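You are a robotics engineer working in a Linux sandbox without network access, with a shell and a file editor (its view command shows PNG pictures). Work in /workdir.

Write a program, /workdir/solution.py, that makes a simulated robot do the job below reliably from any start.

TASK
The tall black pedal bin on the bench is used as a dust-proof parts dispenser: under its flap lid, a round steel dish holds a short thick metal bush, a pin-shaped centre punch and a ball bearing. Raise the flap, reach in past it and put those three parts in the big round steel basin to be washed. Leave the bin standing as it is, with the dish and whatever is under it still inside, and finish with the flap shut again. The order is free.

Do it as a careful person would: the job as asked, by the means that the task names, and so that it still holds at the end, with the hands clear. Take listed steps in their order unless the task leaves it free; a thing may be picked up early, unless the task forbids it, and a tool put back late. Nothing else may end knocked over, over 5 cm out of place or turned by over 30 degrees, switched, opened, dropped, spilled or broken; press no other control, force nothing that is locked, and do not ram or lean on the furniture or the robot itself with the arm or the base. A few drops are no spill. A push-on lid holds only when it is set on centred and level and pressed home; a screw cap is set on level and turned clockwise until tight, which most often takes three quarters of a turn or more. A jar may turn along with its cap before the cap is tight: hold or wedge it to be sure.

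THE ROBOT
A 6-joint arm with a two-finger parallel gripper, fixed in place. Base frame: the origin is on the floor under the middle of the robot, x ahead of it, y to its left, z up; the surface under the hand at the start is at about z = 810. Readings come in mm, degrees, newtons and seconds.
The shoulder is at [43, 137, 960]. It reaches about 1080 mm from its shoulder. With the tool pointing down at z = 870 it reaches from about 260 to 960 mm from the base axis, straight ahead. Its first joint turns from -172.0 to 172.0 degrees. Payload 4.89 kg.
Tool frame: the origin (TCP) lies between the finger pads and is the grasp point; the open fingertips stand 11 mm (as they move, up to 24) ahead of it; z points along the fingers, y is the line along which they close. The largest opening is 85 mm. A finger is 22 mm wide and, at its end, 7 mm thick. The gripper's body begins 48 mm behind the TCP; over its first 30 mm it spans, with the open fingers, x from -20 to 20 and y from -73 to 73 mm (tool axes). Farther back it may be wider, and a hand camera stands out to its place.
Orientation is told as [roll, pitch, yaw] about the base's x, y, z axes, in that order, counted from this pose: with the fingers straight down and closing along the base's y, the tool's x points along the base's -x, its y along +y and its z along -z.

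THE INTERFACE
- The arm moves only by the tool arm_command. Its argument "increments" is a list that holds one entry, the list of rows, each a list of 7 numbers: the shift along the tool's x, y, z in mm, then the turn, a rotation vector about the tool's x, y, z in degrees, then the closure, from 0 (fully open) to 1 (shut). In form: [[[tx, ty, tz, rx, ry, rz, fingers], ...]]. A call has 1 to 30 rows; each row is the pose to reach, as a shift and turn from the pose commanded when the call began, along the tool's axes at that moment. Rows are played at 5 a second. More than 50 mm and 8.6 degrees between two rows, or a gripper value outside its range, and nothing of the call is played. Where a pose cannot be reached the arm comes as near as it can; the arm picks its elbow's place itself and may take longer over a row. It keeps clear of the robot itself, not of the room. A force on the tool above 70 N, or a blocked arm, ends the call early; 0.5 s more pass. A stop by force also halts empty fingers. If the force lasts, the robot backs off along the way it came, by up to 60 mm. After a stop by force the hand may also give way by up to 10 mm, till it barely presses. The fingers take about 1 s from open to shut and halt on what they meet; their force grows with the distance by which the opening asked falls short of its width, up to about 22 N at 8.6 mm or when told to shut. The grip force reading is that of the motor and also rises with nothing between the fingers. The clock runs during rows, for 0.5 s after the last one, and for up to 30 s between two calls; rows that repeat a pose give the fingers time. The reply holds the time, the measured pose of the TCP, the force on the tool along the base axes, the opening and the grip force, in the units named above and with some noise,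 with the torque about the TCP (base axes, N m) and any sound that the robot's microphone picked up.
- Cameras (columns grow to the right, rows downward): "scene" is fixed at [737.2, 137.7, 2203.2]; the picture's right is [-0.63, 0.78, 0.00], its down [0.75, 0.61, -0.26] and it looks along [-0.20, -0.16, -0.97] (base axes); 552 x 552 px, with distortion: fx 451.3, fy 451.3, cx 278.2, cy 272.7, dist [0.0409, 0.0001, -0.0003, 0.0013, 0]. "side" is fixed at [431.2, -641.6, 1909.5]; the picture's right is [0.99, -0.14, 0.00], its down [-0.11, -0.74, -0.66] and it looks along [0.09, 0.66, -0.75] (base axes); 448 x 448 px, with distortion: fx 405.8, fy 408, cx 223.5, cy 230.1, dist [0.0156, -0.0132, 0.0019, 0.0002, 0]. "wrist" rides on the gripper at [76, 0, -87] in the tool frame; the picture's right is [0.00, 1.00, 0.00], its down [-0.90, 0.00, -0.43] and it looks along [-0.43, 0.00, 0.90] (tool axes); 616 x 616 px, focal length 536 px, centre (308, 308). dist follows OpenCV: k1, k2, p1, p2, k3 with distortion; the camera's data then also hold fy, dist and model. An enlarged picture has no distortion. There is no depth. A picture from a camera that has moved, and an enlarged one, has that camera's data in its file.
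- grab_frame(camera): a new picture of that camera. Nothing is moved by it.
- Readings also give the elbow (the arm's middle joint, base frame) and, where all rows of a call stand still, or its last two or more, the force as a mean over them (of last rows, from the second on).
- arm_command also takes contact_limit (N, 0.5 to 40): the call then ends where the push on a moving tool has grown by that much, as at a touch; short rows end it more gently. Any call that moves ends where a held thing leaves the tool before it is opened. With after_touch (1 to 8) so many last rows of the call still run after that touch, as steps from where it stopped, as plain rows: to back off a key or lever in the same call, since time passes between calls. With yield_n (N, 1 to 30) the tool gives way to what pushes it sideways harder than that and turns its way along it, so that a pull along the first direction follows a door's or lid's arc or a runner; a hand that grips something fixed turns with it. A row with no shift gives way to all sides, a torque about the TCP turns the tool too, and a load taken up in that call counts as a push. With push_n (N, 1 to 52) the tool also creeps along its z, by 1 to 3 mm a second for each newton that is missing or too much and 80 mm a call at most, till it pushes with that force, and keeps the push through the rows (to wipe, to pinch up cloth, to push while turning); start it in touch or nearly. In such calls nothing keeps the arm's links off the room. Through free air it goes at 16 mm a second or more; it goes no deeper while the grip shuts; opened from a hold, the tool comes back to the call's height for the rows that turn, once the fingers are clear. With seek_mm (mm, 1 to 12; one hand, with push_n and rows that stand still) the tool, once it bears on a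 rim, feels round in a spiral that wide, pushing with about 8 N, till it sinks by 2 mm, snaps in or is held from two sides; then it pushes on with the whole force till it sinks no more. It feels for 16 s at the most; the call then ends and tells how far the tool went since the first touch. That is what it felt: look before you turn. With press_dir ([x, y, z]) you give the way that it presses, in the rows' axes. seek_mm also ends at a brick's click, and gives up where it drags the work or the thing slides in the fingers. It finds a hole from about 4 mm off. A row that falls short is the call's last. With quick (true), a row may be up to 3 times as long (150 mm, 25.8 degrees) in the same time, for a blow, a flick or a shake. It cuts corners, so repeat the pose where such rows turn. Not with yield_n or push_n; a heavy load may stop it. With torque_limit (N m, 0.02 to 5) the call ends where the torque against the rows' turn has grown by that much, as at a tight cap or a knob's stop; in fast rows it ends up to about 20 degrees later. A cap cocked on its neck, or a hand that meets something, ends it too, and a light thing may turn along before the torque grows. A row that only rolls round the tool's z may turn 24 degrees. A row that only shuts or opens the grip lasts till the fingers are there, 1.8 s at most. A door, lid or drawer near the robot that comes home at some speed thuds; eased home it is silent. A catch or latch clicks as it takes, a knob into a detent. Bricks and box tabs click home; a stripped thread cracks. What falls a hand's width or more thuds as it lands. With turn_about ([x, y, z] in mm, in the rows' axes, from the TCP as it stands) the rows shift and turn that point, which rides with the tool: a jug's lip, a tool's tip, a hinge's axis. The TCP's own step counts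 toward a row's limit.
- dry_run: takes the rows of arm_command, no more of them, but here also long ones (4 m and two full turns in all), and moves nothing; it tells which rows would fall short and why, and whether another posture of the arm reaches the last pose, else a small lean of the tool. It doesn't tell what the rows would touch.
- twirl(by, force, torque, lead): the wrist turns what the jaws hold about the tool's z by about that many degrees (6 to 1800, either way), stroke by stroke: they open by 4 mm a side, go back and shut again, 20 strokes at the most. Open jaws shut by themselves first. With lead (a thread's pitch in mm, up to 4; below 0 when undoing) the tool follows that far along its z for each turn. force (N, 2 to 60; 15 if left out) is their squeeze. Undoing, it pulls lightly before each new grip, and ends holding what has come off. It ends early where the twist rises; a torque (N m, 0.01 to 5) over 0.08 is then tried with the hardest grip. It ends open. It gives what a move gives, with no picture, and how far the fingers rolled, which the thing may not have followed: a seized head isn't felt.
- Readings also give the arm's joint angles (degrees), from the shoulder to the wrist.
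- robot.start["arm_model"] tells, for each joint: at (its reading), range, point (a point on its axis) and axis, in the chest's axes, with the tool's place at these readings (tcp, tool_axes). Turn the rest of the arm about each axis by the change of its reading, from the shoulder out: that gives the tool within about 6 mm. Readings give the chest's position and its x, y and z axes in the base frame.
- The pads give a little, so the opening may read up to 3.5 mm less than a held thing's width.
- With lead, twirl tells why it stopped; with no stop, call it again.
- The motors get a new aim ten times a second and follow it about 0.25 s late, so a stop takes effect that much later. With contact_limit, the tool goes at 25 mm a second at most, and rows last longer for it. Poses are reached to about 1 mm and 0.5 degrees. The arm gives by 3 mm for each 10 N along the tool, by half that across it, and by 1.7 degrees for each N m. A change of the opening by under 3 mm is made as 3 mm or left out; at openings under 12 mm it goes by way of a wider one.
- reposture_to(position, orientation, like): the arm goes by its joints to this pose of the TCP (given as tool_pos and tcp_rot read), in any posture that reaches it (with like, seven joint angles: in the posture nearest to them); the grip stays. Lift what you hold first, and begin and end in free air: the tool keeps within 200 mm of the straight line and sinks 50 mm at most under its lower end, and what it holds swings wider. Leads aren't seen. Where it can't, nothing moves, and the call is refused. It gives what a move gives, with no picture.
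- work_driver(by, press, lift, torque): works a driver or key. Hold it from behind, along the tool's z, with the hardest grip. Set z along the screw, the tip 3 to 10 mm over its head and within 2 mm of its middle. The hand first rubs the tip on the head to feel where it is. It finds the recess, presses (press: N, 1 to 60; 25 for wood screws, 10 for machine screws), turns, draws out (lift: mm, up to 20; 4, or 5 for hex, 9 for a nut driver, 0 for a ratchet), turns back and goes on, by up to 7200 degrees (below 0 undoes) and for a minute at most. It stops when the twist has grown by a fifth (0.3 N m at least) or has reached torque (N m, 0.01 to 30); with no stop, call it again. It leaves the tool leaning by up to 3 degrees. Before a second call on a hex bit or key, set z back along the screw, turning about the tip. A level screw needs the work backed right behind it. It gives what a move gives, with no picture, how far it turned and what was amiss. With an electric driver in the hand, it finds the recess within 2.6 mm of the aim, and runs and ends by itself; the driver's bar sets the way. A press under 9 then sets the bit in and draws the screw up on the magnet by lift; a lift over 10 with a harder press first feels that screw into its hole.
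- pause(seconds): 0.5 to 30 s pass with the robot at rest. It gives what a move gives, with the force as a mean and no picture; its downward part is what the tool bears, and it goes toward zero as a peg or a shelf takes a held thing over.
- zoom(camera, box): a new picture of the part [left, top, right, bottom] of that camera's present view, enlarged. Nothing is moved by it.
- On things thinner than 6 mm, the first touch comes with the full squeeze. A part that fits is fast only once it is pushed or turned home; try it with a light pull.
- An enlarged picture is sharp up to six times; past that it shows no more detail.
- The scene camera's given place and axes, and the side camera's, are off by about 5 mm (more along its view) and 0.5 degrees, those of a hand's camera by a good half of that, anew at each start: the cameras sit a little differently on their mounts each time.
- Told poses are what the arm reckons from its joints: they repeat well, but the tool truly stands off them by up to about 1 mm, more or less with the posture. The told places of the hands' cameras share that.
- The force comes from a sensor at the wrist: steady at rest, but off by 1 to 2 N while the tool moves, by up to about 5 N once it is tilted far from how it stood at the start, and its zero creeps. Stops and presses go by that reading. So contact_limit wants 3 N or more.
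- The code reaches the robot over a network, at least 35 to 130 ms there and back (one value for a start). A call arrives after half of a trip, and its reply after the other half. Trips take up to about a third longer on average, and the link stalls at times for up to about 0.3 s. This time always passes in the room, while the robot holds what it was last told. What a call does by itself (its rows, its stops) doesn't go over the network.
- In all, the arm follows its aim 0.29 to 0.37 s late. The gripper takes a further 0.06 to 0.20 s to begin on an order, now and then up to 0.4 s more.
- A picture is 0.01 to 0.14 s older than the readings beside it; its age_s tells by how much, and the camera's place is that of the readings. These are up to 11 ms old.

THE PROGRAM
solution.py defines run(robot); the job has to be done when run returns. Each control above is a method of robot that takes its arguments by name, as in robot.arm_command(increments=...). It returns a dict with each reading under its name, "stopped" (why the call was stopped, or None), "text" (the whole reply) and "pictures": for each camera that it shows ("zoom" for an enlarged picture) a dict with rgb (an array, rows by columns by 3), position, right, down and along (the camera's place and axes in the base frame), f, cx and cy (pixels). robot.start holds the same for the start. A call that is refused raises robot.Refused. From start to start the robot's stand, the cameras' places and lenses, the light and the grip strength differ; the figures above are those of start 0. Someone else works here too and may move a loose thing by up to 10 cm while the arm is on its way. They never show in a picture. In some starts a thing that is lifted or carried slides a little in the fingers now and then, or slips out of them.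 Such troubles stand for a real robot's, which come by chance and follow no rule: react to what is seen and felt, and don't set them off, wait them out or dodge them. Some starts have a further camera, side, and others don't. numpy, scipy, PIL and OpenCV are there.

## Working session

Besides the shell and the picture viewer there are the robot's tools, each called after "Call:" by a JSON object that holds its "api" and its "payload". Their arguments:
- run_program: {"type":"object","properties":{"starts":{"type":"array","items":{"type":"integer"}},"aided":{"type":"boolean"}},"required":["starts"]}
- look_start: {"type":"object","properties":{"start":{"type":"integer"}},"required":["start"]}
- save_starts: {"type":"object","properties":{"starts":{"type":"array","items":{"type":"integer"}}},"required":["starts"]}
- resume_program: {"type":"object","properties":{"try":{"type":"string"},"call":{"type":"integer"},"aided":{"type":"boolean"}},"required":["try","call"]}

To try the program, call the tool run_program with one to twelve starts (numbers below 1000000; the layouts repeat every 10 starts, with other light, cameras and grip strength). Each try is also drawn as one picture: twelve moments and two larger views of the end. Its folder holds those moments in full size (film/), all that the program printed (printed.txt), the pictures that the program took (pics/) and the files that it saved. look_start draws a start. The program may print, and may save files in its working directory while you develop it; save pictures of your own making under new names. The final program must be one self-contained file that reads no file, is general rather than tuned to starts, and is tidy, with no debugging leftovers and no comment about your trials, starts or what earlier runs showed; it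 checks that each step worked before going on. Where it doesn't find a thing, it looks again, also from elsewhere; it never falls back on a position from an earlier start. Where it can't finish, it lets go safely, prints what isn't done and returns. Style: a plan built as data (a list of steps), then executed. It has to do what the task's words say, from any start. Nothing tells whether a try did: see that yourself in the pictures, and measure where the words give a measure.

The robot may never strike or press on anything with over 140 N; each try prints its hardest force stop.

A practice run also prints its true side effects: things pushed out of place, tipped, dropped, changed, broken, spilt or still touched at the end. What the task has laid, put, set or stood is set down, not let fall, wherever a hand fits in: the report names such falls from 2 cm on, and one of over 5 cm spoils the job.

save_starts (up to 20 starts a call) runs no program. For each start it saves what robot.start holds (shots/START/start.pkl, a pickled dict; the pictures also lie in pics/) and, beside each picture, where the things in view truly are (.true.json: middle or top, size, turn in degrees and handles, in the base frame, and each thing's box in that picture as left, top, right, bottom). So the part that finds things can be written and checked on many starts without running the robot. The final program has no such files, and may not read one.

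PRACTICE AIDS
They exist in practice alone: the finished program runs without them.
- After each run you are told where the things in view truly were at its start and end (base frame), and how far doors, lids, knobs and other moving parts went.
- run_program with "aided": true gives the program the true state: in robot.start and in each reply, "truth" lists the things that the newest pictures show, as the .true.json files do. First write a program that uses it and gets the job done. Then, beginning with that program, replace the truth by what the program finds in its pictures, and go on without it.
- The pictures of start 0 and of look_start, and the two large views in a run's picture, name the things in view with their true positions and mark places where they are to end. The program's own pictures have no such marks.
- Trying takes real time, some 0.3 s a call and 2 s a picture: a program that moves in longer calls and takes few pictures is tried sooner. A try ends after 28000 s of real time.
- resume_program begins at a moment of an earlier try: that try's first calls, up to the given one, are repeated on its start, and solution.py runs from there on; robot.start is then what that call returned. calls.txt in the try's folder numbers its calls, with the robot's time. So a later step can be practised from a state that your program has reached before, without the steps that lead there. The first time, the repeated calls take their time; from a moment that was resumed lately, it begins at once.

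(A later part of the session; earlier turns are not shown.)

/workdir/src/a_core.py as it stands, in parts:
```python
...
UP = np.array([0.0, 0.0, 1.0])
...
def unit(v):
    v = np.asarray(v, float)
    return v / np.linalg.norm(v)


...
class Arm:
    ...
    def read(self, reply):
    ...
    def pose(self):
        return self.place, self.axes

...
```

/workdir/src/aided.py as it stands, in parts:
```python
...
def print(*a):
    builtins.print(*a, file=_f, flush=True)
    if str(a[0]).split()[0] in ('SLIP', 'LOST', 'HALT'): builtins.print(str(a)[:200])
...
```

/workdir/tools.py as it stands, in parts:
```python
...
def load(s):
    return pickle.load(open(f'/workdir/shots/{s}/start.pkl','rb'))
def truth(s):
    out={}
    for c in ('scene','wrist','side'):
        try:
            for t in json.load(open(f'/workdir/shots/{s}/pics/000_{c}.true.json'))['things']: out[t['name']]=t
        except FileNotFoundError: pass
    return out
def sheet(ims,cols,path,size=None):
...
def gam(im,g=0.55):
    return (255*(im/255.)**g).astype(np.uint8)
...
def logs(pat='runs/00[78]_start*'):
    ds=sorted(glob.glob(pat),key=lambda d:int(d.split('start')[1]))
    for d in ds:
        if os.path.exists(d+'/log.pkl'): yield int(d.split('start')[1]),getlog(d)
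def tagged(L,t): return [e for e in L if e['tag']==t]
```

```bash
cd /workdir && cat > t4.py <<'EOF'
from tools import *
ims=[]
for s,L in logs('runs/007_start[012]'):
    ims+= [load(s)['pictures']['scene']['rgb'], tagged(L,'survey')[0]['pic']['rgb'], tagged(L,'survey2')[0]['pic']['rgb']]
sheet(ims,3,'v.png')
print({k:(v if k!='rgb' else v.shape) for k,v in tagged(L,'survey')[0]['pic'].items()})
print({k:(v if k!='rgb' else v.shape) for k,v in tagged(L,'lid0')[0]['pic'].items()})
for k,t in tagged(L,'lidend')[0]['truth'].items(): print(k,{a:b for a,b in t.items() if a not in('name','box')})
EOF
python3 t4.py
```

```text
{'position': array([ 844.6, -139.5, 2163. ]), 'right': array([0.1061, 0.9944, 0.    ]), 'down': array([ 0.939 , -0.1002, -0.329 ]), 'along': array([-0.3271,  0.0349, -0.9443]), 'f': 432.7, 'cx': 278.2, 'cy': 272.7, 'fy': 432.7, 'dist': array([ 0.0409,  0.0001, -0.0003,  0.0013,  0.    ]), 'model': 'radial', 'age_s': 0.067, 'rgb': (552, 552, 3)}
{'position': array([ 430.1, -359.3, 1471.2]), 'right': array([ 0.7691, -0.6391,  0.0052]), 'down': array([-6.391e-01, -7.691e-01,  6.000e-04]), 'along': array([ 0.0035, -0.0038, -1.    ]), 'f': 535.7, 'cx': 308.0, 'cy': 308.0, 'age_s': 0.033, 'rgb': (616, 616, 3)}
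pedal bin lid {'centre': [430.0, -359.0, 1173.0], 'handles': [[430.0, -223.0, 1161.0]], 'moves': 'turns', 'axis': [1.0, 0.0, 0.0], 'pivot': [430.0, -485.0, 1159.0], 'now': -0.0, 'shut_open': [0.0, 94.0]}
steel basin {'centre': [783.0, 212.0, 904.0], 'size': [431.0, 431.0, 107.0], 'yaw': -90.0, 'tilt': 10, 'foot_top_z': [814.0, 994.0]}
parts brush {'centre': [786.0, 132.0, 914.0], 'size': [272.0, 54.0, 14.0], 'yaw': -106.0, 'tilt': 24, 'foot_top_z': [852.0, 976.0]}
float bowl {'centre': [725.0, 167.0, 856.0], 'size': [52.0, 46.0, 24.0], 'yaw': -70.0, 'tilt': 10, 'foot_top_z': [838.0, 873.0]}
carburettor {'centre': [747.0, 265.0, 892.0], 'size': [88.0, 77.0, 105.0], 'yaw': 0.0, 'tilt': 89, 'foot_top_z': [841.0, 943.0]}
choke lever {'centre': [779.0, 288.0, 918.0], 'moves': 'turns', 'axis': [0.98, -0.14, 0.17], 'pivot': [774.0, 268.0, 917.0], 'now': -0.0, 'shut_open': [0.0, 60.0]}
carburettor top cap {'centre': [761.0, 319.0, 883.0], 'size': [33.0, 33.0, 22.0], 'yaw': 0.0, 'tilt': 89, 'foot_top_z': [864.0, 902.0]}
intake spacer {'centre': [786.0, 176.0, 858.0], 'size': [66.0, 36.0, 8.0], 'yaw': -28.0, 'tilt': 10, 'foot_top_z': [848.0, 868.0]}
green bottle cap {'centre': [877.0, -31.0, 952.0], 'size': [51.0, 51.0, 17.0], 'yaw': -78.0, 'tilt': 79, 'foot_top_z': [926.0, 979.0]}
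stubby rubber mallet {'centre': [963.0, 211.0, 839.0], 'size': [110.0, 189.0, 57.0], 'yaw': -90.0, 'tilt': 0, 'foot_top_z': [810.0, 867.0]}
short extension bar {'centre': [765.0, -47.0, 827.0], 'size': [99.0, 12.0, 11.0], 'yaw': -21.0, 'tilt': 111, 'foot_top_z': [807.0, 847.0]}
big socket {'centre': [657.0, -57.0, 830.0], 'size': [36.0, 34.0, 40.0], 'yaw': -90.0, 'tilt': 0, 'foot_top_z': [810.0, 850.0]}
finned cylinder barrel {'centre': [892.0, -32.0, 851.0], 'size': [104.0, 66.0, 82.0], 'yaw': -90.0, 'tilt': 0, 'foot_top_z': [810.0, 891.0]}
pliers arm {'centre': [702.0, 490.0, 817.0], 'moves': 'turns', 'axis': [0.0, 0.0, 1.0], 'pivot': [764.0, 510.0, 817.0], 'now': 0.0, 'shut_open': [0.0, 30.0]}
red pliers {'centre': [741.0, -102.0, 819.0], 'size': [145.0, 36.0, 16.0], 'yaw': -98.0, 'tilt': 15, 'foot_top_z': [807.0, 832.0]}
grey screwdriver {'centre': [800.0, 479.0, 821.0], 'size': [150.0, 26.0, 23.0], 'yaw': 6.0, 'tilt': 0, 'foot_top_z': [810.0, 833.0]}
pedal {'centre': [430.0, -210.0, 849.0], 'handles': [[430.0, -207.0, 854.0]], 'moves': 'turns', 'axis': [-1.0, 0.0, 0.0], 'pivot': [430.0, -455.0, 846.0], 'now': -0.0, 'shut_open': [0.0, 6.0]}
pedal bin {'centre': [430.0, -360.0, 982.0], 'size': [250.0, 250.0, 345.0], 'yaw': 180.0, 'tilt': 0, 'foot_top_z': [810.0, 1155.0]}
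coil spring {'centre': [637.0, -153.0, 816.0], 'size': [50.0, 14.0, 12.0], 'yaw': 88.0, 'tilt': 0, 'foot_top_z': [810.0, 822.0]}
eight millimetre spanner {'centre': [648.0, -205.0, 813.0], 'size': [165.0, 14.0, 6.0], 'yaw': -98.0, 'tilt': 0, 'foot_top_z': [810.0, 816.0]}
long fourteen millimetre spanner {'centre': [661.0, -221.0, 819.0], 'size': [179.0, 24.0, 8.0], 'yaw': 75.0, 'tilt': 8, 'foot_top_z': [812.0, 827.0]}
swing arm bush {'centre': [873.0, 236.0, 890.0], 'size': [46.0, 48.0, 40.0], 'yaw': 15.0, 'tilt': 10, 'foot_top_z': [865.0, 914.0]}
centre punch {'centre': [827.0, 282.0, 868.0], 'size': [61.0, 14.0, 14.0], 'yaw': -164.0, 'tilt': 10, 'foot_top_z': [856.0, 880.0]}
ball bearing {'centre': [868.0, 169.0, 875.0], 'size': [42.0, 44.0, 14.0], 'yaw': 142.0, 'tilt': 10, 'foot_top_z': [863.0, 887.0]}
steel parts dish {'centre': [430.0, -360.0, 1055.0], 'size': [150.0, 146.0, 42.0], 'yaw': -90.0, 'tilt': 0, 'foot_top_z': [1034.0, 1076.0]}
water jug {'centre': [430.0, -384.0, 939.0], 'size': [175.0, 119.0, 210.0], 'yaw': -90.0, 'tilt': 0, 'foot_top_z': [834.0, 1044.0], 'handles': [[430.0, -465.0, 968.0]]}
throttle body {'centre': [690.0, -349.0, 840.0], 'size': [130.0, 129.0, 60.0], 'yaw': -85.0, 'tilt': 0, 'foot_top_z': [810.0, 870.0]}
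steel nut {'centre': [730.0, -286.0, 814.0], 'size': [19.0, 18.0, 8.0], 'yaw': -50.0, 'tilt': 0, 'foot_top_z': [810.0, 818.0]}
short bolt {'centre': [723.0, -240.0, 815.0], 'size': [30.0, 12.0, 12.0], 'yaw': -78.0, 'tilt': 6, 'foot_top_z': [807.0, 822.0]}
blue bottle {'centre': [935.0, 475.0, 884.0], 'size': [156.0, 148.0, 228.0], 'yaw': -112.0, 'tilt': 90, 'foot_top_z': [810.0, 958.0]}
petrol bottle {'centre': [994.0, -6.0, 928.0], 'size': [122.0, 116.0, 346.0], 'yaw': -78.0, 'tilt': 79, 'foot_top_z': [837.0, 1019.0]}
nine millimetre spanner {'centre': [684.0, -177.0, 813.0], 'size': [195.0, 16.0, 7.0], 'yaw': 89.0, 'tilt': 0, 'foot_top_z': [810.0, 817.0]}
flat pry bar {'centre': [692.0, 496.0, 828.0], 'size': [118.0, 17.0, 5.0], 'yaw': -97.0, 'tilt': 6, 'foot_top_z': [818.0, 837.0]}
```

View /workdir/v.png

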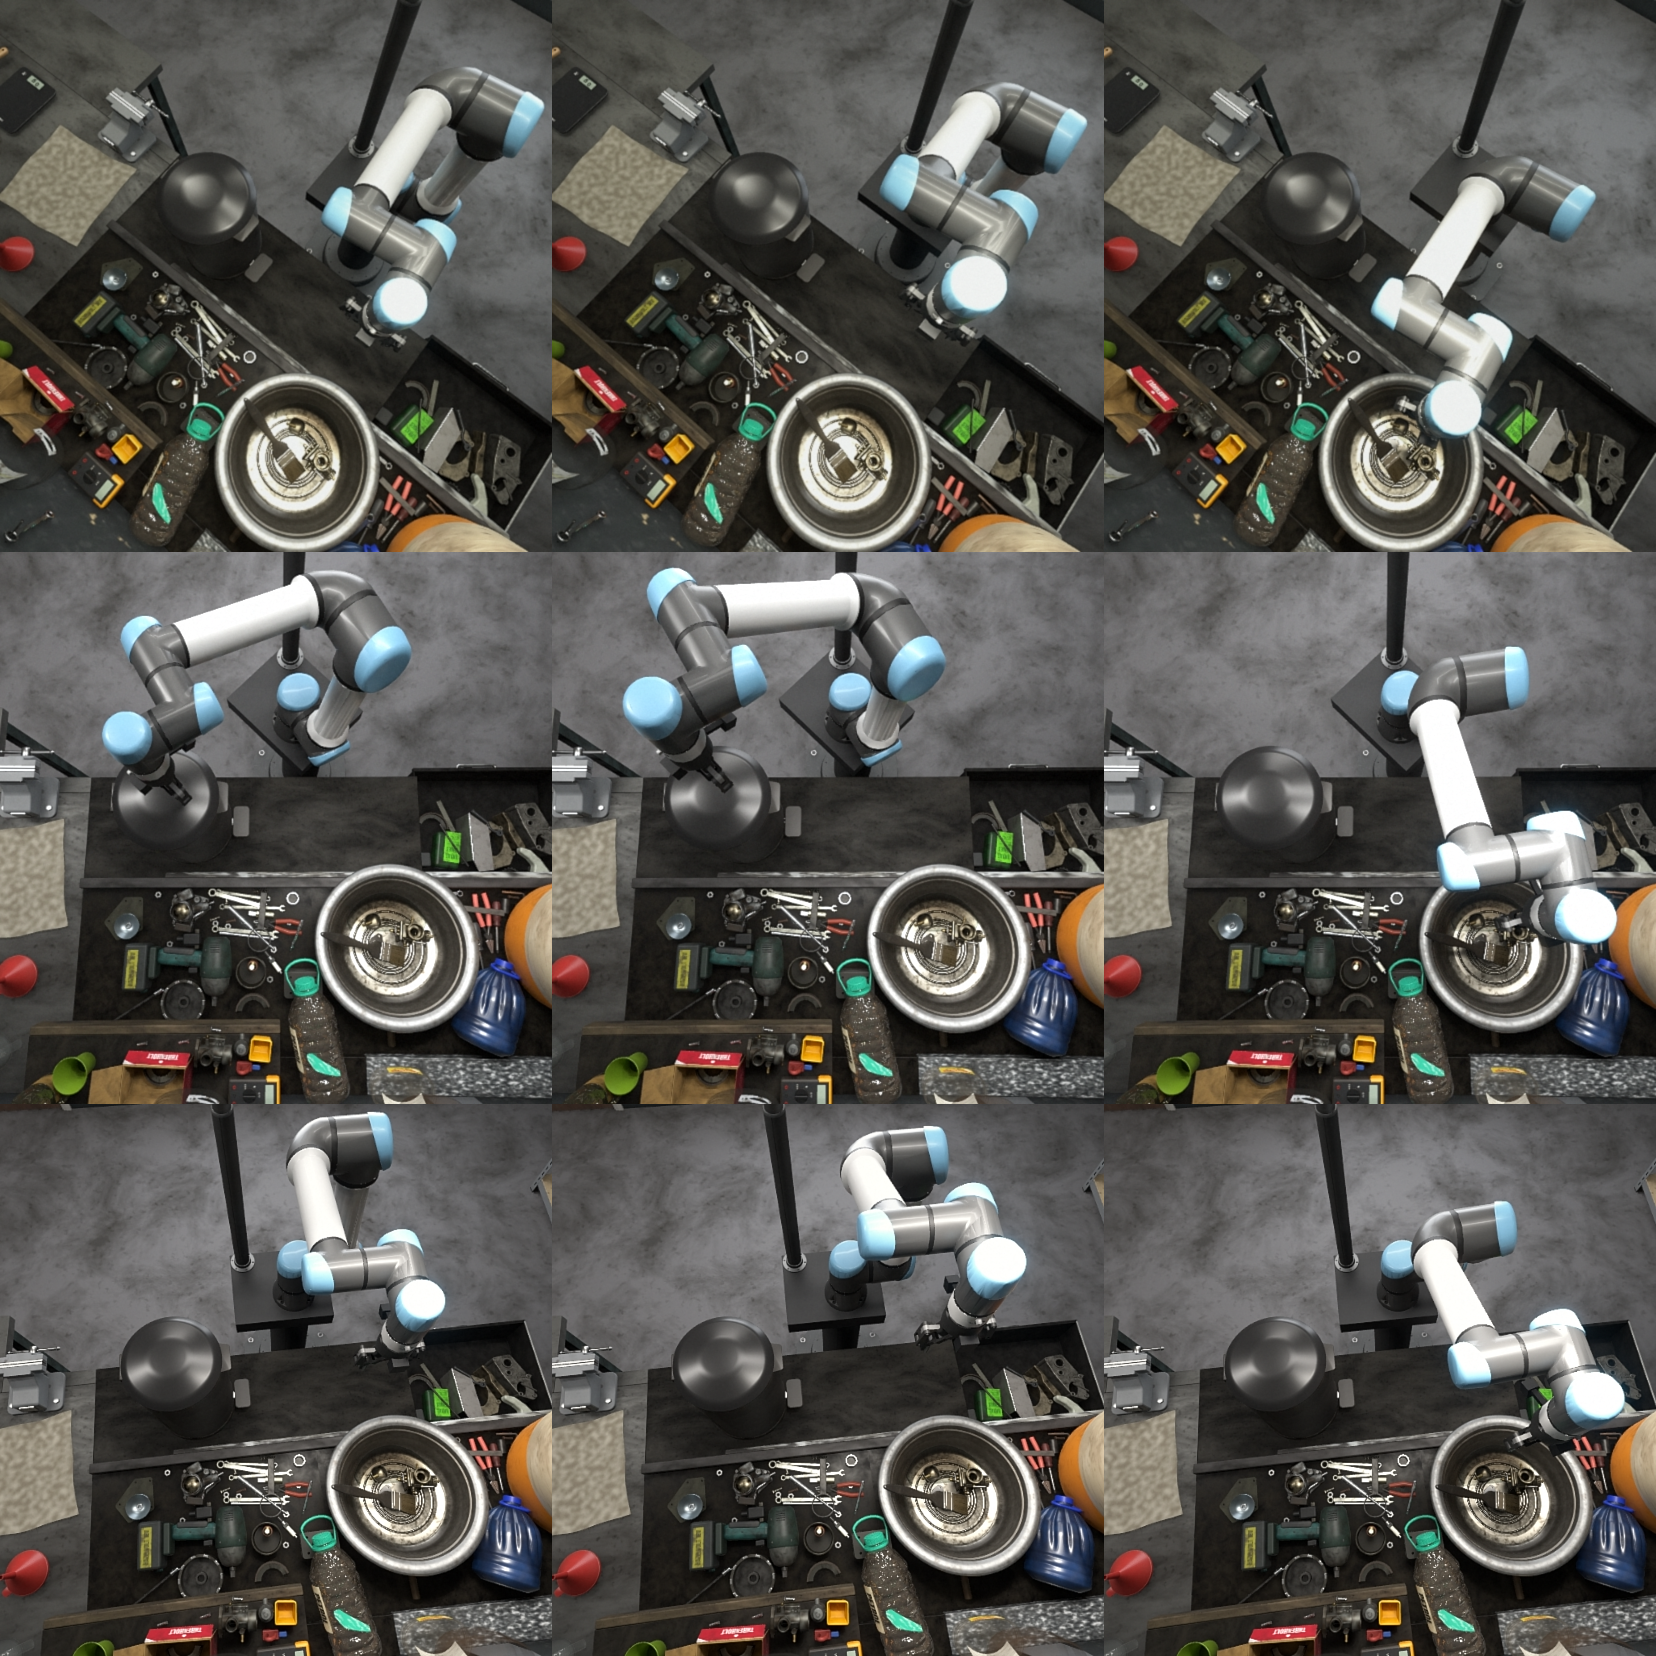

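```bash
cd /workdir && cat > t4.py <<'EOF'
from tools import *
ims=[]
for s,L in logs('runs/007_start[01]'):
    ims+= [gam(tagged(L,t)[0]['pic']['rgb'],0.7) for t in ('lid0','basin1','basin2','dish0','dish1','dish2')]
sheet(ims,3,'v.png',560)
EOF
python3 t4.py
```

```text
(no output)
```

View /workdir/v.png

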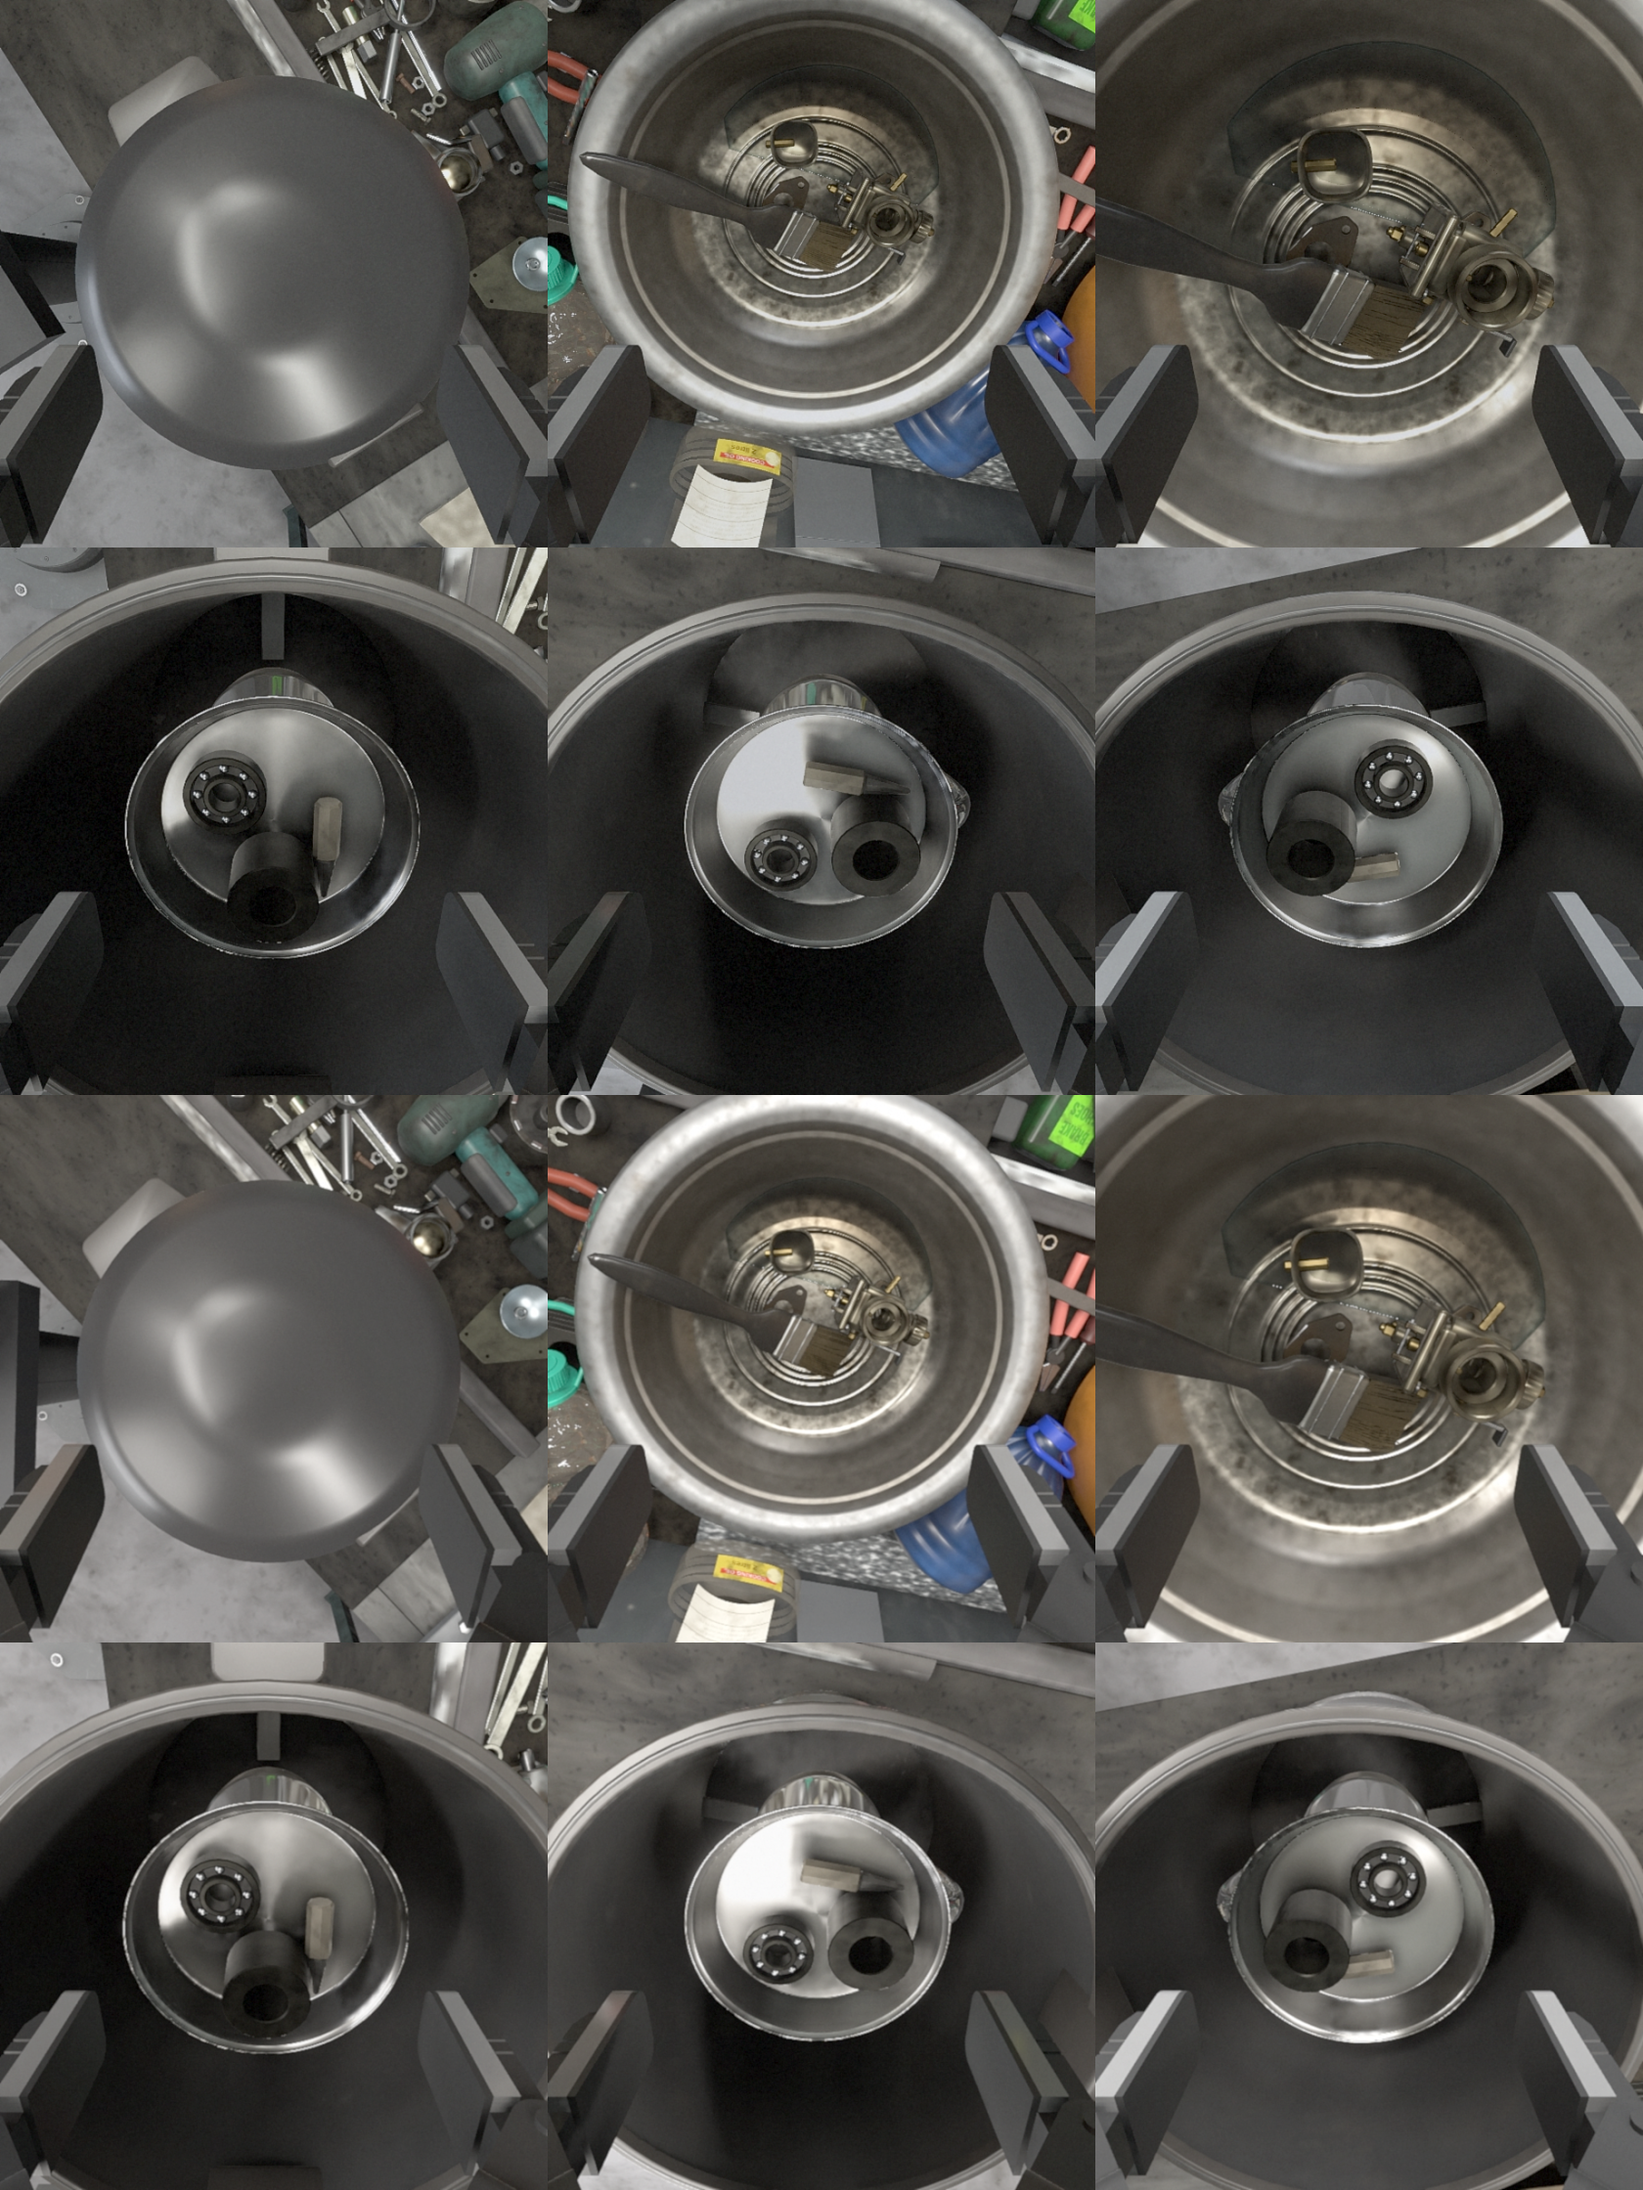

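```bash
cd /workdir && cat > src/b_sight.py <<'EOF'


# ---------------------------------------------------------------- pictures

def sample(image, pixels):
    """The image's values at pixels, which are given as column + 1j * row; 0 outside."""
    return ndimage.map_coordinates(image, [pixels.imag, pixels.real], order=1)


class View:
    """A picture with its camera. mount is a shift and a turn, in the camera's axes, that correct its told pose."""

    def __init__(self, picture, mount=np.zeros(6)):
        self.rgb, self.mount = np.asarray(picture["rgb"], np.float32), mount
        self.place = np.array(picture["position"], float)
        self.axes = np.column_stack([picture["right"], picture["down"], picture["along"]])
        self.fx, self.fy = picture["f"], picture.get("fy", picture["f"])
        self.middle = picture["cx"] + 1j * picture["cy"]
        self.distortion = picture.get("dist", np.zeros(2))[:2]
        self.grey = cv2.GaussianBlur(np.sqrt(self.rgb.mean(2) + 8), (0, 0), 0.9)
        down, right = np.gradient(self.grey)
        slope = right + 1j * down + 1e-7
        size = np.abs(slope)
        self.grain = float(np.quantile(size, 0.3))
        rows, columns = np.indices(size.shape)
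        pixels, way = columns + 1j * rows, slope / size
        crest = (size >= sample(size, pixels + way)) & (size > sample(size, pixels - way))
        self.edges = crest * way ** 2 * size ** 2 / (size ** 2 + (4 * self.grain) ** 2)
        self.blurred = {}

    def local(self, points):
        axes = self.axes @ cv2.Rodrigues(np.radians(self.mount[3:]))[0]
        return (points - self.place - self.axes @ self.mount[:3]) @ axes

    def project(self, points):
        p = self.local(points)
        w = (p[..., 0] + 1j * p[..., 1]) / np.maximum(p[..., 2], 1.0)
        out = np.minimum(w.real ** 2 + w.imag ** 2, 2.0)
        w = w * (1 + out * (self.distortion[0] + out * self.distortion[1]))
        return self.middle + self.fx * w.real + 1j * self.fy * w.imag

    def trace(self, outline):
        """The pixels of an outline, and the directions across it."""
        pixels = self.project(outline[..., 0, :])
        along = self.project(outline[..., 0, :] + outline[..., 1, :]) - pixels
        return pixels, 1j * along / (np.abs(along) + 1e-9)

    def shows(self, pixels, margin=2):
        rows, columns = self.grey.shape
        return ((pixels.real > margin) & (pixels.real < columns - 1 - margin)
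                & (pixels.imag > margin) & (pixels.imag < rows - 1 - margin))

    def support(self, outline, blur):
        """For each point of an outline, from -1 to 1, how well an edge runs along it within about blur pixels."""
        if blur not in self.blurred:
            self.blurred[blur] = ndimage.gaussian_filter(self.edges, blur) * blur * math.sqrt(2 * math.pi)
        pixels, across = self.trace(outline)
        inside = self.shows(pixels)
        pixels = np.where(inside, pixels + 0.5 + 0.5j, 0)
        found = self.blurred[blur][pixels.imag.astype(int), pixels.real.astype(int)]
        return inside * np.clip((found * across.conj() ** 2).real, -1, 1)


def circle(radius, height=0.0, count=48, arc=(0, 360)):
    """An outline: for each of its points, the place and the direction in which it runs."""
    a = np.radians(arc[0] + (arc[1] - arc[0]) * (np.arange(count) + 0.5) / count)
    out = np.column_stack([np.cos(a), np.sin(a), 0 * a])
    return np.stack([out * radius + height * UP, np.cross(UP, out)], axis=1)


def segment(a, b, count):
    a, b = np.array(a, float), np.array(b, float)
    return np.array([(a + (b - a) * (k + 0.5) / count, unit(b - a)) for k in range(count)])


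def placed(outline, places, axes=np.eye(3)):
    """The outline turned to those axes and set at one place, or at each of many."""
    return outline @ axes.T + np.asarray(places)[..., None, None, :] * [[1], [0]]


def grid(middle, half, step, axes=np.eye(3)):
    """Places on a square in the plane of the first two axes."""
    marks = np.arange(-round(half / step), round(half / step) + 1) * step
    return middle + marks[:, None, None] * axes[:, 0] + marks[None, :, None] * axes[:, 1]
EOF
cat > t5.py <<'EOF'
from tools import *
exec(open('src/a_core.py').read()+open('src/b_sight.py').read())
import time
G=grid(np.array([300.,0,1163]),900,6)
G=G[(np.hypot(G[...,0],G[...,1])<950)&(np.hypot(G[...,0],G[...,1])>250)]
for s in range(20):
    st=load(s); T=truth(s); c=np.array(T['pedal bin lid']['centre']) if 'pedal bin lid' in T else None
    out=[];tot=0
    for cam in ('scene','side'):
        t0=time.time()
        v=View(st['pictures'][cam])
        sc=np.concatenate([v.support(placed(circle(125),g),1.5).mean(-1) for g in np.array_split(G,20)])
        tot=tot+sc
        near=np.linalg.norm((G-c)[:,:2],axis=1)<40
        k=np.argmax(np.where(near,sc,-9))
        out.append((cam,round(sc[k],2),(G[k]-c)[:2].round(),round(sc[~near].max(),2),G[~near][np.argmax(sc[~near])][:2].round()))
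    print(s,out,round(tot[near].max(),2),round(tot[~near].max(),2),round(time.time()-t0,1))
EOF
python3 t5.py
```

```text
0 [('scene', np.float64(0.53), array([0., 9.]), np.float64(0.61), array([816., 270.])), ('side', np.float64(0.52), array([6., 3.]), np.float64(0.72), array([720.,  30.]))] 0.92 0.72 0.3
1 [('scene', np.float64(0.31), array([-1.,  3.]), np.float64(0.65), array([384., 654.])), ('side', np.float64(0.47), array([-7.,  3.]), np.float64(0.73), array([498., 486.]))] 0.67 0.67 0.3
2 [('scene', np.float64(0.63), array([ 2., -1.]), np.float64(0.69), array([798., 180.])), ('side', np.float64(0.52), array([8., 5.]), np.float64(0.73), array([714., -12.]))] 1.04 0.74 0.3
3 [('scene', np.float64(0.64), array([ 6., -9.]), np.float64(0.65), array([846., 228.])), ('side', np.float64(0.52), array([0., 3.]), np.float64(0.53), array([708.,  66.]))] 0.85 0.79 0.3
4 [('scene', np.float64(0.56), array([11., 15.]), np.float64(0.66), array([390., 696.])), ('side', np.float64(0.57), array([-7.,  3.]), np.float64(0.68), array([522., 504.]))] 0.86 0.64 0.3
5 [('scene', np.float64(0.56), array([-4., -1.]), np.float64(0.58), array([720., 186.])), ('side', np.float64(0.56), array([-4., -1.]), np.float64(0.7), array([708., -18.]))] 1.12 0.57 0.3
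6 [('scene', np.float64(0.46), array([ 6., -9.]), np.float64(0.66), array([834., 240.])), ('side', np.float64(0.37), array([0., 9.]), np.float64(0.67), array([618.,  24.]))] 0.64 0.84 0.3
7 [('scene', np.float64(0.38), array([-1., -3.]), np.float64(0.68), array([282., 618.])), ('side', np.float64(0.61), array([-1., -9.]), np.float64(0.66), array([570., 552.]))] 0.96 0.83 0.3
8 [('scene', np.float64(0.48), array([-4., -1.]), np.float64(0.64), array([774., 186.])), ('side', np.float64(0.68), array([-4., -1.]), np.float64(0.67), array([690., -72.]))] 1.16 0.79 0.3
9 [('scene', np.float64(0.39), array([-1.,  3.]), np.float64(0.66), array([396., 648.])), ('side', np.float64(0.48), array([-1., -9.]), np.float64(0.74), array([498., 474.]))] 0.68 0.69 0.3
10 [('scene', np.float64(0.42), array([-6., -9.]), np.float64(0.63), array([822., 216.])), ('side', np.float64(0.59), array([ 6., -3.]), np.float64(0.67), array([708.,  36.]))] 0.86 0.64 0.3
11 [('scene', np.float64(0.31), array([-13.,  -3.]), np.float64(0.61), array([378., 654.])), ('side', np.float64(0.42), array([-1.,  3.]), np.float64(0.71), array([498., 480.]))] 0.64 0.66 0.3
12 [('scene', np.float64(0.39), array([-10.,   5.]), np.float64(0.65), array([750., 168.])), ('side', np.float64(0.61), array([-16.,  -7.]), np.float64(0.74), array([840.,  78.]))] 0.9 0.7 0.3
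13 [('scene', np.float64(0.44), array([ 6., -3.]), np.float64(0.67), array([828., 234.])), ('side', np.float64(0.64), array([0., 3.]), np.float64(0.61), array([726., -36.]))] 0.99 0.74 0.3
14 [('scene', np.float64(0.38), array([  5., -15.]), np.float64(0.65), array([336., 600.])), ('side', np.float64(0.44), array([-7., -3.]), np.float64(0.7), array([498., 486.]))] 0.57 0.72 0.3
15 [('scene', np.float64(0.66), array([8., 5.]), np.float64(0.6), array([708., 186.])), ('side', np.float64(0.74), array([-10.,   5.]), np.float64(0.64), array([834.,  18.]))] 0.97 0.82 0.3
16 [('scene', np.float64(0.67), array([ 6., -9.]), np.float64(0.67), array([864., 210.])), ('side', np.float64(0.45), array([6., 3.]), np.float64(0.57), array([732., 162.]))] 0.99 0.66 0.3
17 [('scene', np.float64(0.36), array([ 5., -9.]), np.float64(0.6), array([384., 654.])), ('side', np.float64(0.44), array([ 5., -9.]), np.float64(0.64), array([474., 504.]))] 0.79 0.71 0.3
18 [('scene', np.float64(0.55), array([-4.,  5.]), np.float64(0.67), array([708.,  78.])), ('side', np.float64(0.66), array([-4., -1.]), np.float64(0.62), array([540.,  30.]))] 1.01 0.59 0.3
19 [('scene', np.float64(0.33), array([-7.,  3.]), np.float64(0.66), array([390., 648.])), ('side', np.float64(0.57), array([-1.,  3.]), np.float64(0.71), array([540., 546.]))] 0.82 0.64 0.3
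```

```bash
cd /workdir && cat > t5.py <<'EOF'
from tools import *
exec(open('src/a_core.py').read()+open('src/b_sight.py').read())
import time
G=grid(np.array([300.,0,1163]),900,6)
G=G[(np.hypot(G[...,0],G[...,1])<950)&(np.hypot(G[...,0],G[...,1])>250)]
inner=np.concatenate([circle(r,10,n) for r,n in ((20,4),(50,10),(80,14),(103,20))])
def lid_score(v,G):
    ring=v.support(placed(circle(125),G),1.5).mean(-1)
    px=v.project(G[:,None]+inner[:,0])
    busy=sample(ndimage.gaussian_filter(np.abs(v.edges),2),px).mean(-1)
    g=sample(v.grey,px); light=np.median(g,axis=-1)
    return ring,busy,light
def cases():
    for s in range(20):
        st=load(s); T=truth(s); c=np.array(T['pedal bin lid']['centre'])
        for cam in ('scene','side'): yield (s,cam),st['pictures'][cam],c
    for s,L in logs():
        e=tagged(L,'survey2')[0]; yield (s,'survey2'),e['pic'],np.array(e['truth']['pedal bin lid']['centre'])
for name,p,c in cases():
    v=View(p)
    ring,busy,light=lid_score(v,G)
    sc=ring-1.5*busy-0.08*np.maximum(light-10,0)
    near=np.linalg.norm((G-c)[:,:2],axis=1)<40
    k=np.argmax(np.where(near,sc,-9));j=np.argmax(np.where(near,-9,sc))
    print(name,'grain %.3f'%v.grain,'true %.2f (%.2f %.2f %.1f)'%(sc[k],ring[k],busy[k],light[k]),(G[k]-c)[:2].round(),'false %.2f (%.2f %.2f %.1f)'%(sc[j],ring[j],busy[j],light[j]),(G[j]-c)[:2].round(), '<<<' if sc[j]>sc[k]-0.05 else '')
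EOF
python3 t5.py
```

```text
(0, 'scene') grain 0.063 true 0.41 (0.53 0.08 8.6) [0. 9.] false 0.28 (0.55 0.18 9.6) [300. 519.] 
(0, 'side') grain 0.064 true 0.44 (0.52 0.05 7.8) [6. 3.] false 0.44 (0.72 0.19 7.9) [240. 339.] <<<
(1, 'scene') grain 0.073 true 0.13 (0.26 0.08 7.8) [11. 15.] false 0.36 (0.64 0.19 9.4) [-151.  633.] <<<
(1, 'side') grain 0.062 true 0.32 (0.47 0.10 7.9) [-7.  3.] false 0.45 (0.73 0.19 8.2) [-25. 471.] <<<
(2, 'scene') grain 0.069 true 0.52 (0.63 0.07 8.9) [ 2. -1.] false 0.39 (0.67 0.19 8.7) [356. 533.] 
(2, 'side') grain 0.068 true 0.46 (0.52 0.05 8.0) [8. 5.] false 0.48 (0.73 0.17 7.9) [284. 347.] <<<
(3, 'scene') grain 0.065 true 0.52 (0.64 0.08 8.8) [ 6. -9.] false 0.37 (0.65 0.19 8.9) [372. 543.] 
(3, 'side') grain 0.074 true 0.42 (0.52 0.06 8.4) [0. 3.] false 0.28 (0.53 0.17 7.7) [228. 375.] 
(4, 'scene') grain 0.067 true 0.39 (0.56 0.11 8.8) [11. 15.] false 0.26 (0.63 0.18 11.3) [-133.  693.] 
(4, 'side') grain 0.067 true 0.43 (0.57 0.09 8.8) [-7.  3.] false 0.40 (0.68 0.19 9.3) [ -1. 489.] <<<
(5, 'scene') grain 0.056 true 0.44 (0.56 0.08 8.2) [-4. -1.] false 0.30 (0.56 0.18 9.9) [290. 539.] 
(5, 'side') grain 0.081 true 0.47 (0.56 0.06 8.9) [-4. -1.] false 0.46 (0.70 0.16 8.8) [278. 341.] <<<
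(6, 'scene') grain 0.071 true 0.34 (0.46 0.08 8.9) [ 6. -9.] false 0.36 (0.66 0.19 10.1) [354. 549.] <<<
(6, 'side') grain 0.052 true 0.30 (0.37 0.05 8.0) [0. 9.] false 0.41 (0.67 0.18 8.2) [138. 333.] <<<
(7, 'scene') grain 0.047 true 0.20 (0.38 0.12 6.7) [-1. -3.] false 0.34 (0.68 0.23 8.5) [-241.  603.] <<<
(7, 'side') grain 0.067 true 0.48 (0.61 0.08 8.8) [-1. -9.] false 0.39 (0.66 0.18 8.9) [ 47. 537.] 
(8, 'scene') grain 0.074 true 0.36 (0.48 0.08 9.4) [-4. -1.] false 0.35 (0.64 0.19 9.8) [344. 545.] <<<
(8, 'side') grain 0.067 true 0.60 (0.68 0.05 8.2) [-4. -1.] false 0.40 (0.67 0.18 8.5) [260. 287.] 
(9, 'scene') grain 0.077 true 0.23 (0.39 0.11 8.0) [-1.  3.] false 0.35 (0.65 0.20 9.5) [-127.  627.] <<<
(9, 'side') grain 0.061 true 0.33 (0.48 0.10 7.8) [-1. -9.] false 0.46 (0.74 0.19 7.8) [-25. 459.] <<<
(10, 'scene') grain 0.082 true 0.30 (0.42 0.09 8.8) [-6. -9.] false 0.37 (0.63 0.18 9.1) [342. 531.] <<<
(10, 'side') grain 0.061 true 0.52 (0.59 0.05 7.8) [ 6. -3.] false 0.42 (0.67 0.17 7.7) [228. 345.] 
(11, 'scene') grain 0.080 true 0.12 (0.31 0.12 8.4) [-13.  -3.] false 0.32 (0.60 0.19 10.1) [-151.  633.] <<<
(11, 'side') grain 0.067 true 0.27 (0.42 0.10 8.0) [-1.  3.] false 0.43 (0.71 0.19 8.5) [-25. 465.] <<<
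(12, 'scene') grain 0.069 true 0.26 (0.39 0.09 8.8) [-10.   5.] false 0.36 (0.65 0.20 9.0) [320. 527.] <<<
(12, 'side') grain 0.086 true 0.48 (0.61 0.09 9.5) [-16.  -7.] false 0.46 (0.74 0.19 7.9) [410. 437.] <<<
(13, 'scene') grain 0.069 true 0.33 (0.44 0.07 8.7) [ 6. -3.] false 0.37 (0.67 0.20 9.3) [348. 543.] <<<
(13, 'side') grain 0.048 true 0.56 (0.64 0.05 8.1) [0. 3.] false 0.34 (0.60 0.17 8.7) [240. 249.] 
(14, 'scene') grain 0.061 true 0.25 (0.38 0.09 7.4) [  5. -15.] false 0.33 (0.63 0.20 8.9) [-193.  597.] <<<
(14, 'side') grain 0.064 true 0.30 (0.44 0.09 8.7) [-7. -3.] false 0.42 (0.70 0.18 9.0) [-25. 471.] <<<
(15, 'scene') grain 0.053 true 0.55 (0.66 0.08 7.9) [8. 5.] false 0.34 (0.57 0.15 9.9) [284. 551.] 
(15, 'side') grain 0.064 true 0.60 (0.74 0.09 9.6) [-10.   5.] false 0.38 (0.63 0.17 8.2) [386. 341.] 
(16, 'scene') grain 0.067 true 0.57 (0.67 0.07 9.4) [ 6. -9.] false 0.36 (0.66 0.20 8.2) [360. 507.] 
(16, 'side') grain 0.067 true 0.35 (0.45 0.07 8.4) [6. 3.] false 0.30 (0.56 0.17 9.1) [246. 459.] 
(17, 'scene') grain 0.082 true 0.18 (0.36 0.12 8.5) [ 5. -9.] false 0.29 (0.59 0.18 10.4) [-151.  633.] <<<
(17, 'side') grain 0.072 true 0.30 (0.44 0.10 8.2) [ 5. -9.] false 0.38 (0.64 0.17 8.4) [-49. 489.] <<<
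(18, 'scene') grain 0.065 true 0.43 (0.55 0.08 8.4) [-4.  5.] false 0.36 (0.67 0.20 7.6) [278. 437.] 
(18, 'side') grain 0.042 true 0.58 (0.66 0.05 8.1) [-4. -1.] false 0.30 (0.62 0.21 8.4) [110. 389.] 
(19, 'scene') grain 0.066 true 0.17 (0.33 0.11 7.6) [-7.  3.] false 0.38 (0.66 0.19 9.5) [-133.  633.] <<<
(19, 'side') grain 0.084 true 0.40 (0.57 0.11 9.3) [-1.  3.] false 0.42 (0.71 0.19 8.5) [ 17. 531.] <<<
(0, 'survey2') grain 0.058 true 0.40 (0.54 0.09 8.6) [0. 9.] false 0.27 (0.56 0.19 9.9) [354. 573.] 
(1, 'survey2') grain 0.064 true 0.40 (0.52 0.08 9.4) [-1.  3.] false 0.26 (0.56 0.20 8.7) [-133.  633.] 
(2, 'survey2') grain 0.065 true 0.53 (0.65 0.08 9.0) [ 2. -1.] false 0.30 (0.61 0.21 7.9) [374. 533.] 
(3, 'survey2') grain 0.062 true 0.54 (0.66 0.08 8.9) [ 6. -9.] false 0.35 (0.64 0.19 8.0) [372. 543.] 
(4, 'survey2') grain 0.063 true 0.55 (0.69 0.09 9.5) [11. 15.] false 0.36 (0.68 0.19 10.6) [-133.  687.] 
(5, 'survey2') grain 0.051 true 0.45 (0.57 0.08 8.0) [-4. -1.] false 0.29 (0.33 0.03 0.0) [242. 887.] 
(6, 'survey2') grain 0.066 true 0.34 (0.47 0.09 8.9) [ 6. -9.] false 0.35 (0.64 0.20 9.3) [354. 549.] <<<
(7, 'survey2') grain 0.042 true 0.57 (0.73 0.10 7.3) [-1. -3.] false 0.23 (0.48 0.17 8.7) [-217.  627.] 
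(8, 'survey2') grain 0.069 true 0.37 (0.49 0.08 9.3) [-4. -1.] false 0.25 (0.56 0.20 10.0) [368. 527.] 
(9, 'survey2') grain 0.070 true 0.42 (0.54 0.08 9.4) [-1.  3.] false 0.28 (0.61 0.22 8.6) [-97. 579.] 
(10, 'survey2') grain 0.077 true 0.32 (0.45 0.09 8.8) [-6. -9.] false 0.34 (0.62 0.19 8.5) [342. 531.] <<<
(11, 'survey2') grain 0.072 true 0.34 (0.48 0.09 9.5) [-13.  -3.] false 0.22 (0.53 0.20 9.0) [-127.  645.] 
(12, 'survey2') grain 0.065 true 0.28 (0.42 0.09 8.8) [-10.   5.] false 0.18 (0.32 0.08 10.3) [-202.  503.] 
(13, 'survey2') grain 0.064 true 0.34 (0.46 0.08 8.7) [ 6. -3.] false 0.35 (0.66 0.20 8.5) [348. 543.] <<<
(14, 'survey2') grain 0.053 true 0.45 (0.56 0.07 7.9) [  5. -21.] false 0.29 (0.34 0.03 0.0) [-493.  813.] 
(15, 'survey2') grain 0.050 true 0.58 (0.70 0.08 7.9) [8. 5.] false 0.29 (0.32 0.02 0.0) [224. 899.] 
(16, 'survey2') grain 0.065 true 0.58 (0.70 0.07 9.4) [ 6. -9.] false 0.36 (0.66 0.20 8.1) [360. 459.] 
(17, 'survey2') grain 0.074 true 0.40 (0.54 0.09 9.0) [ 5. -9.] false 0.24 (0.54 0.20 9.0) [-127.  555.] 
```

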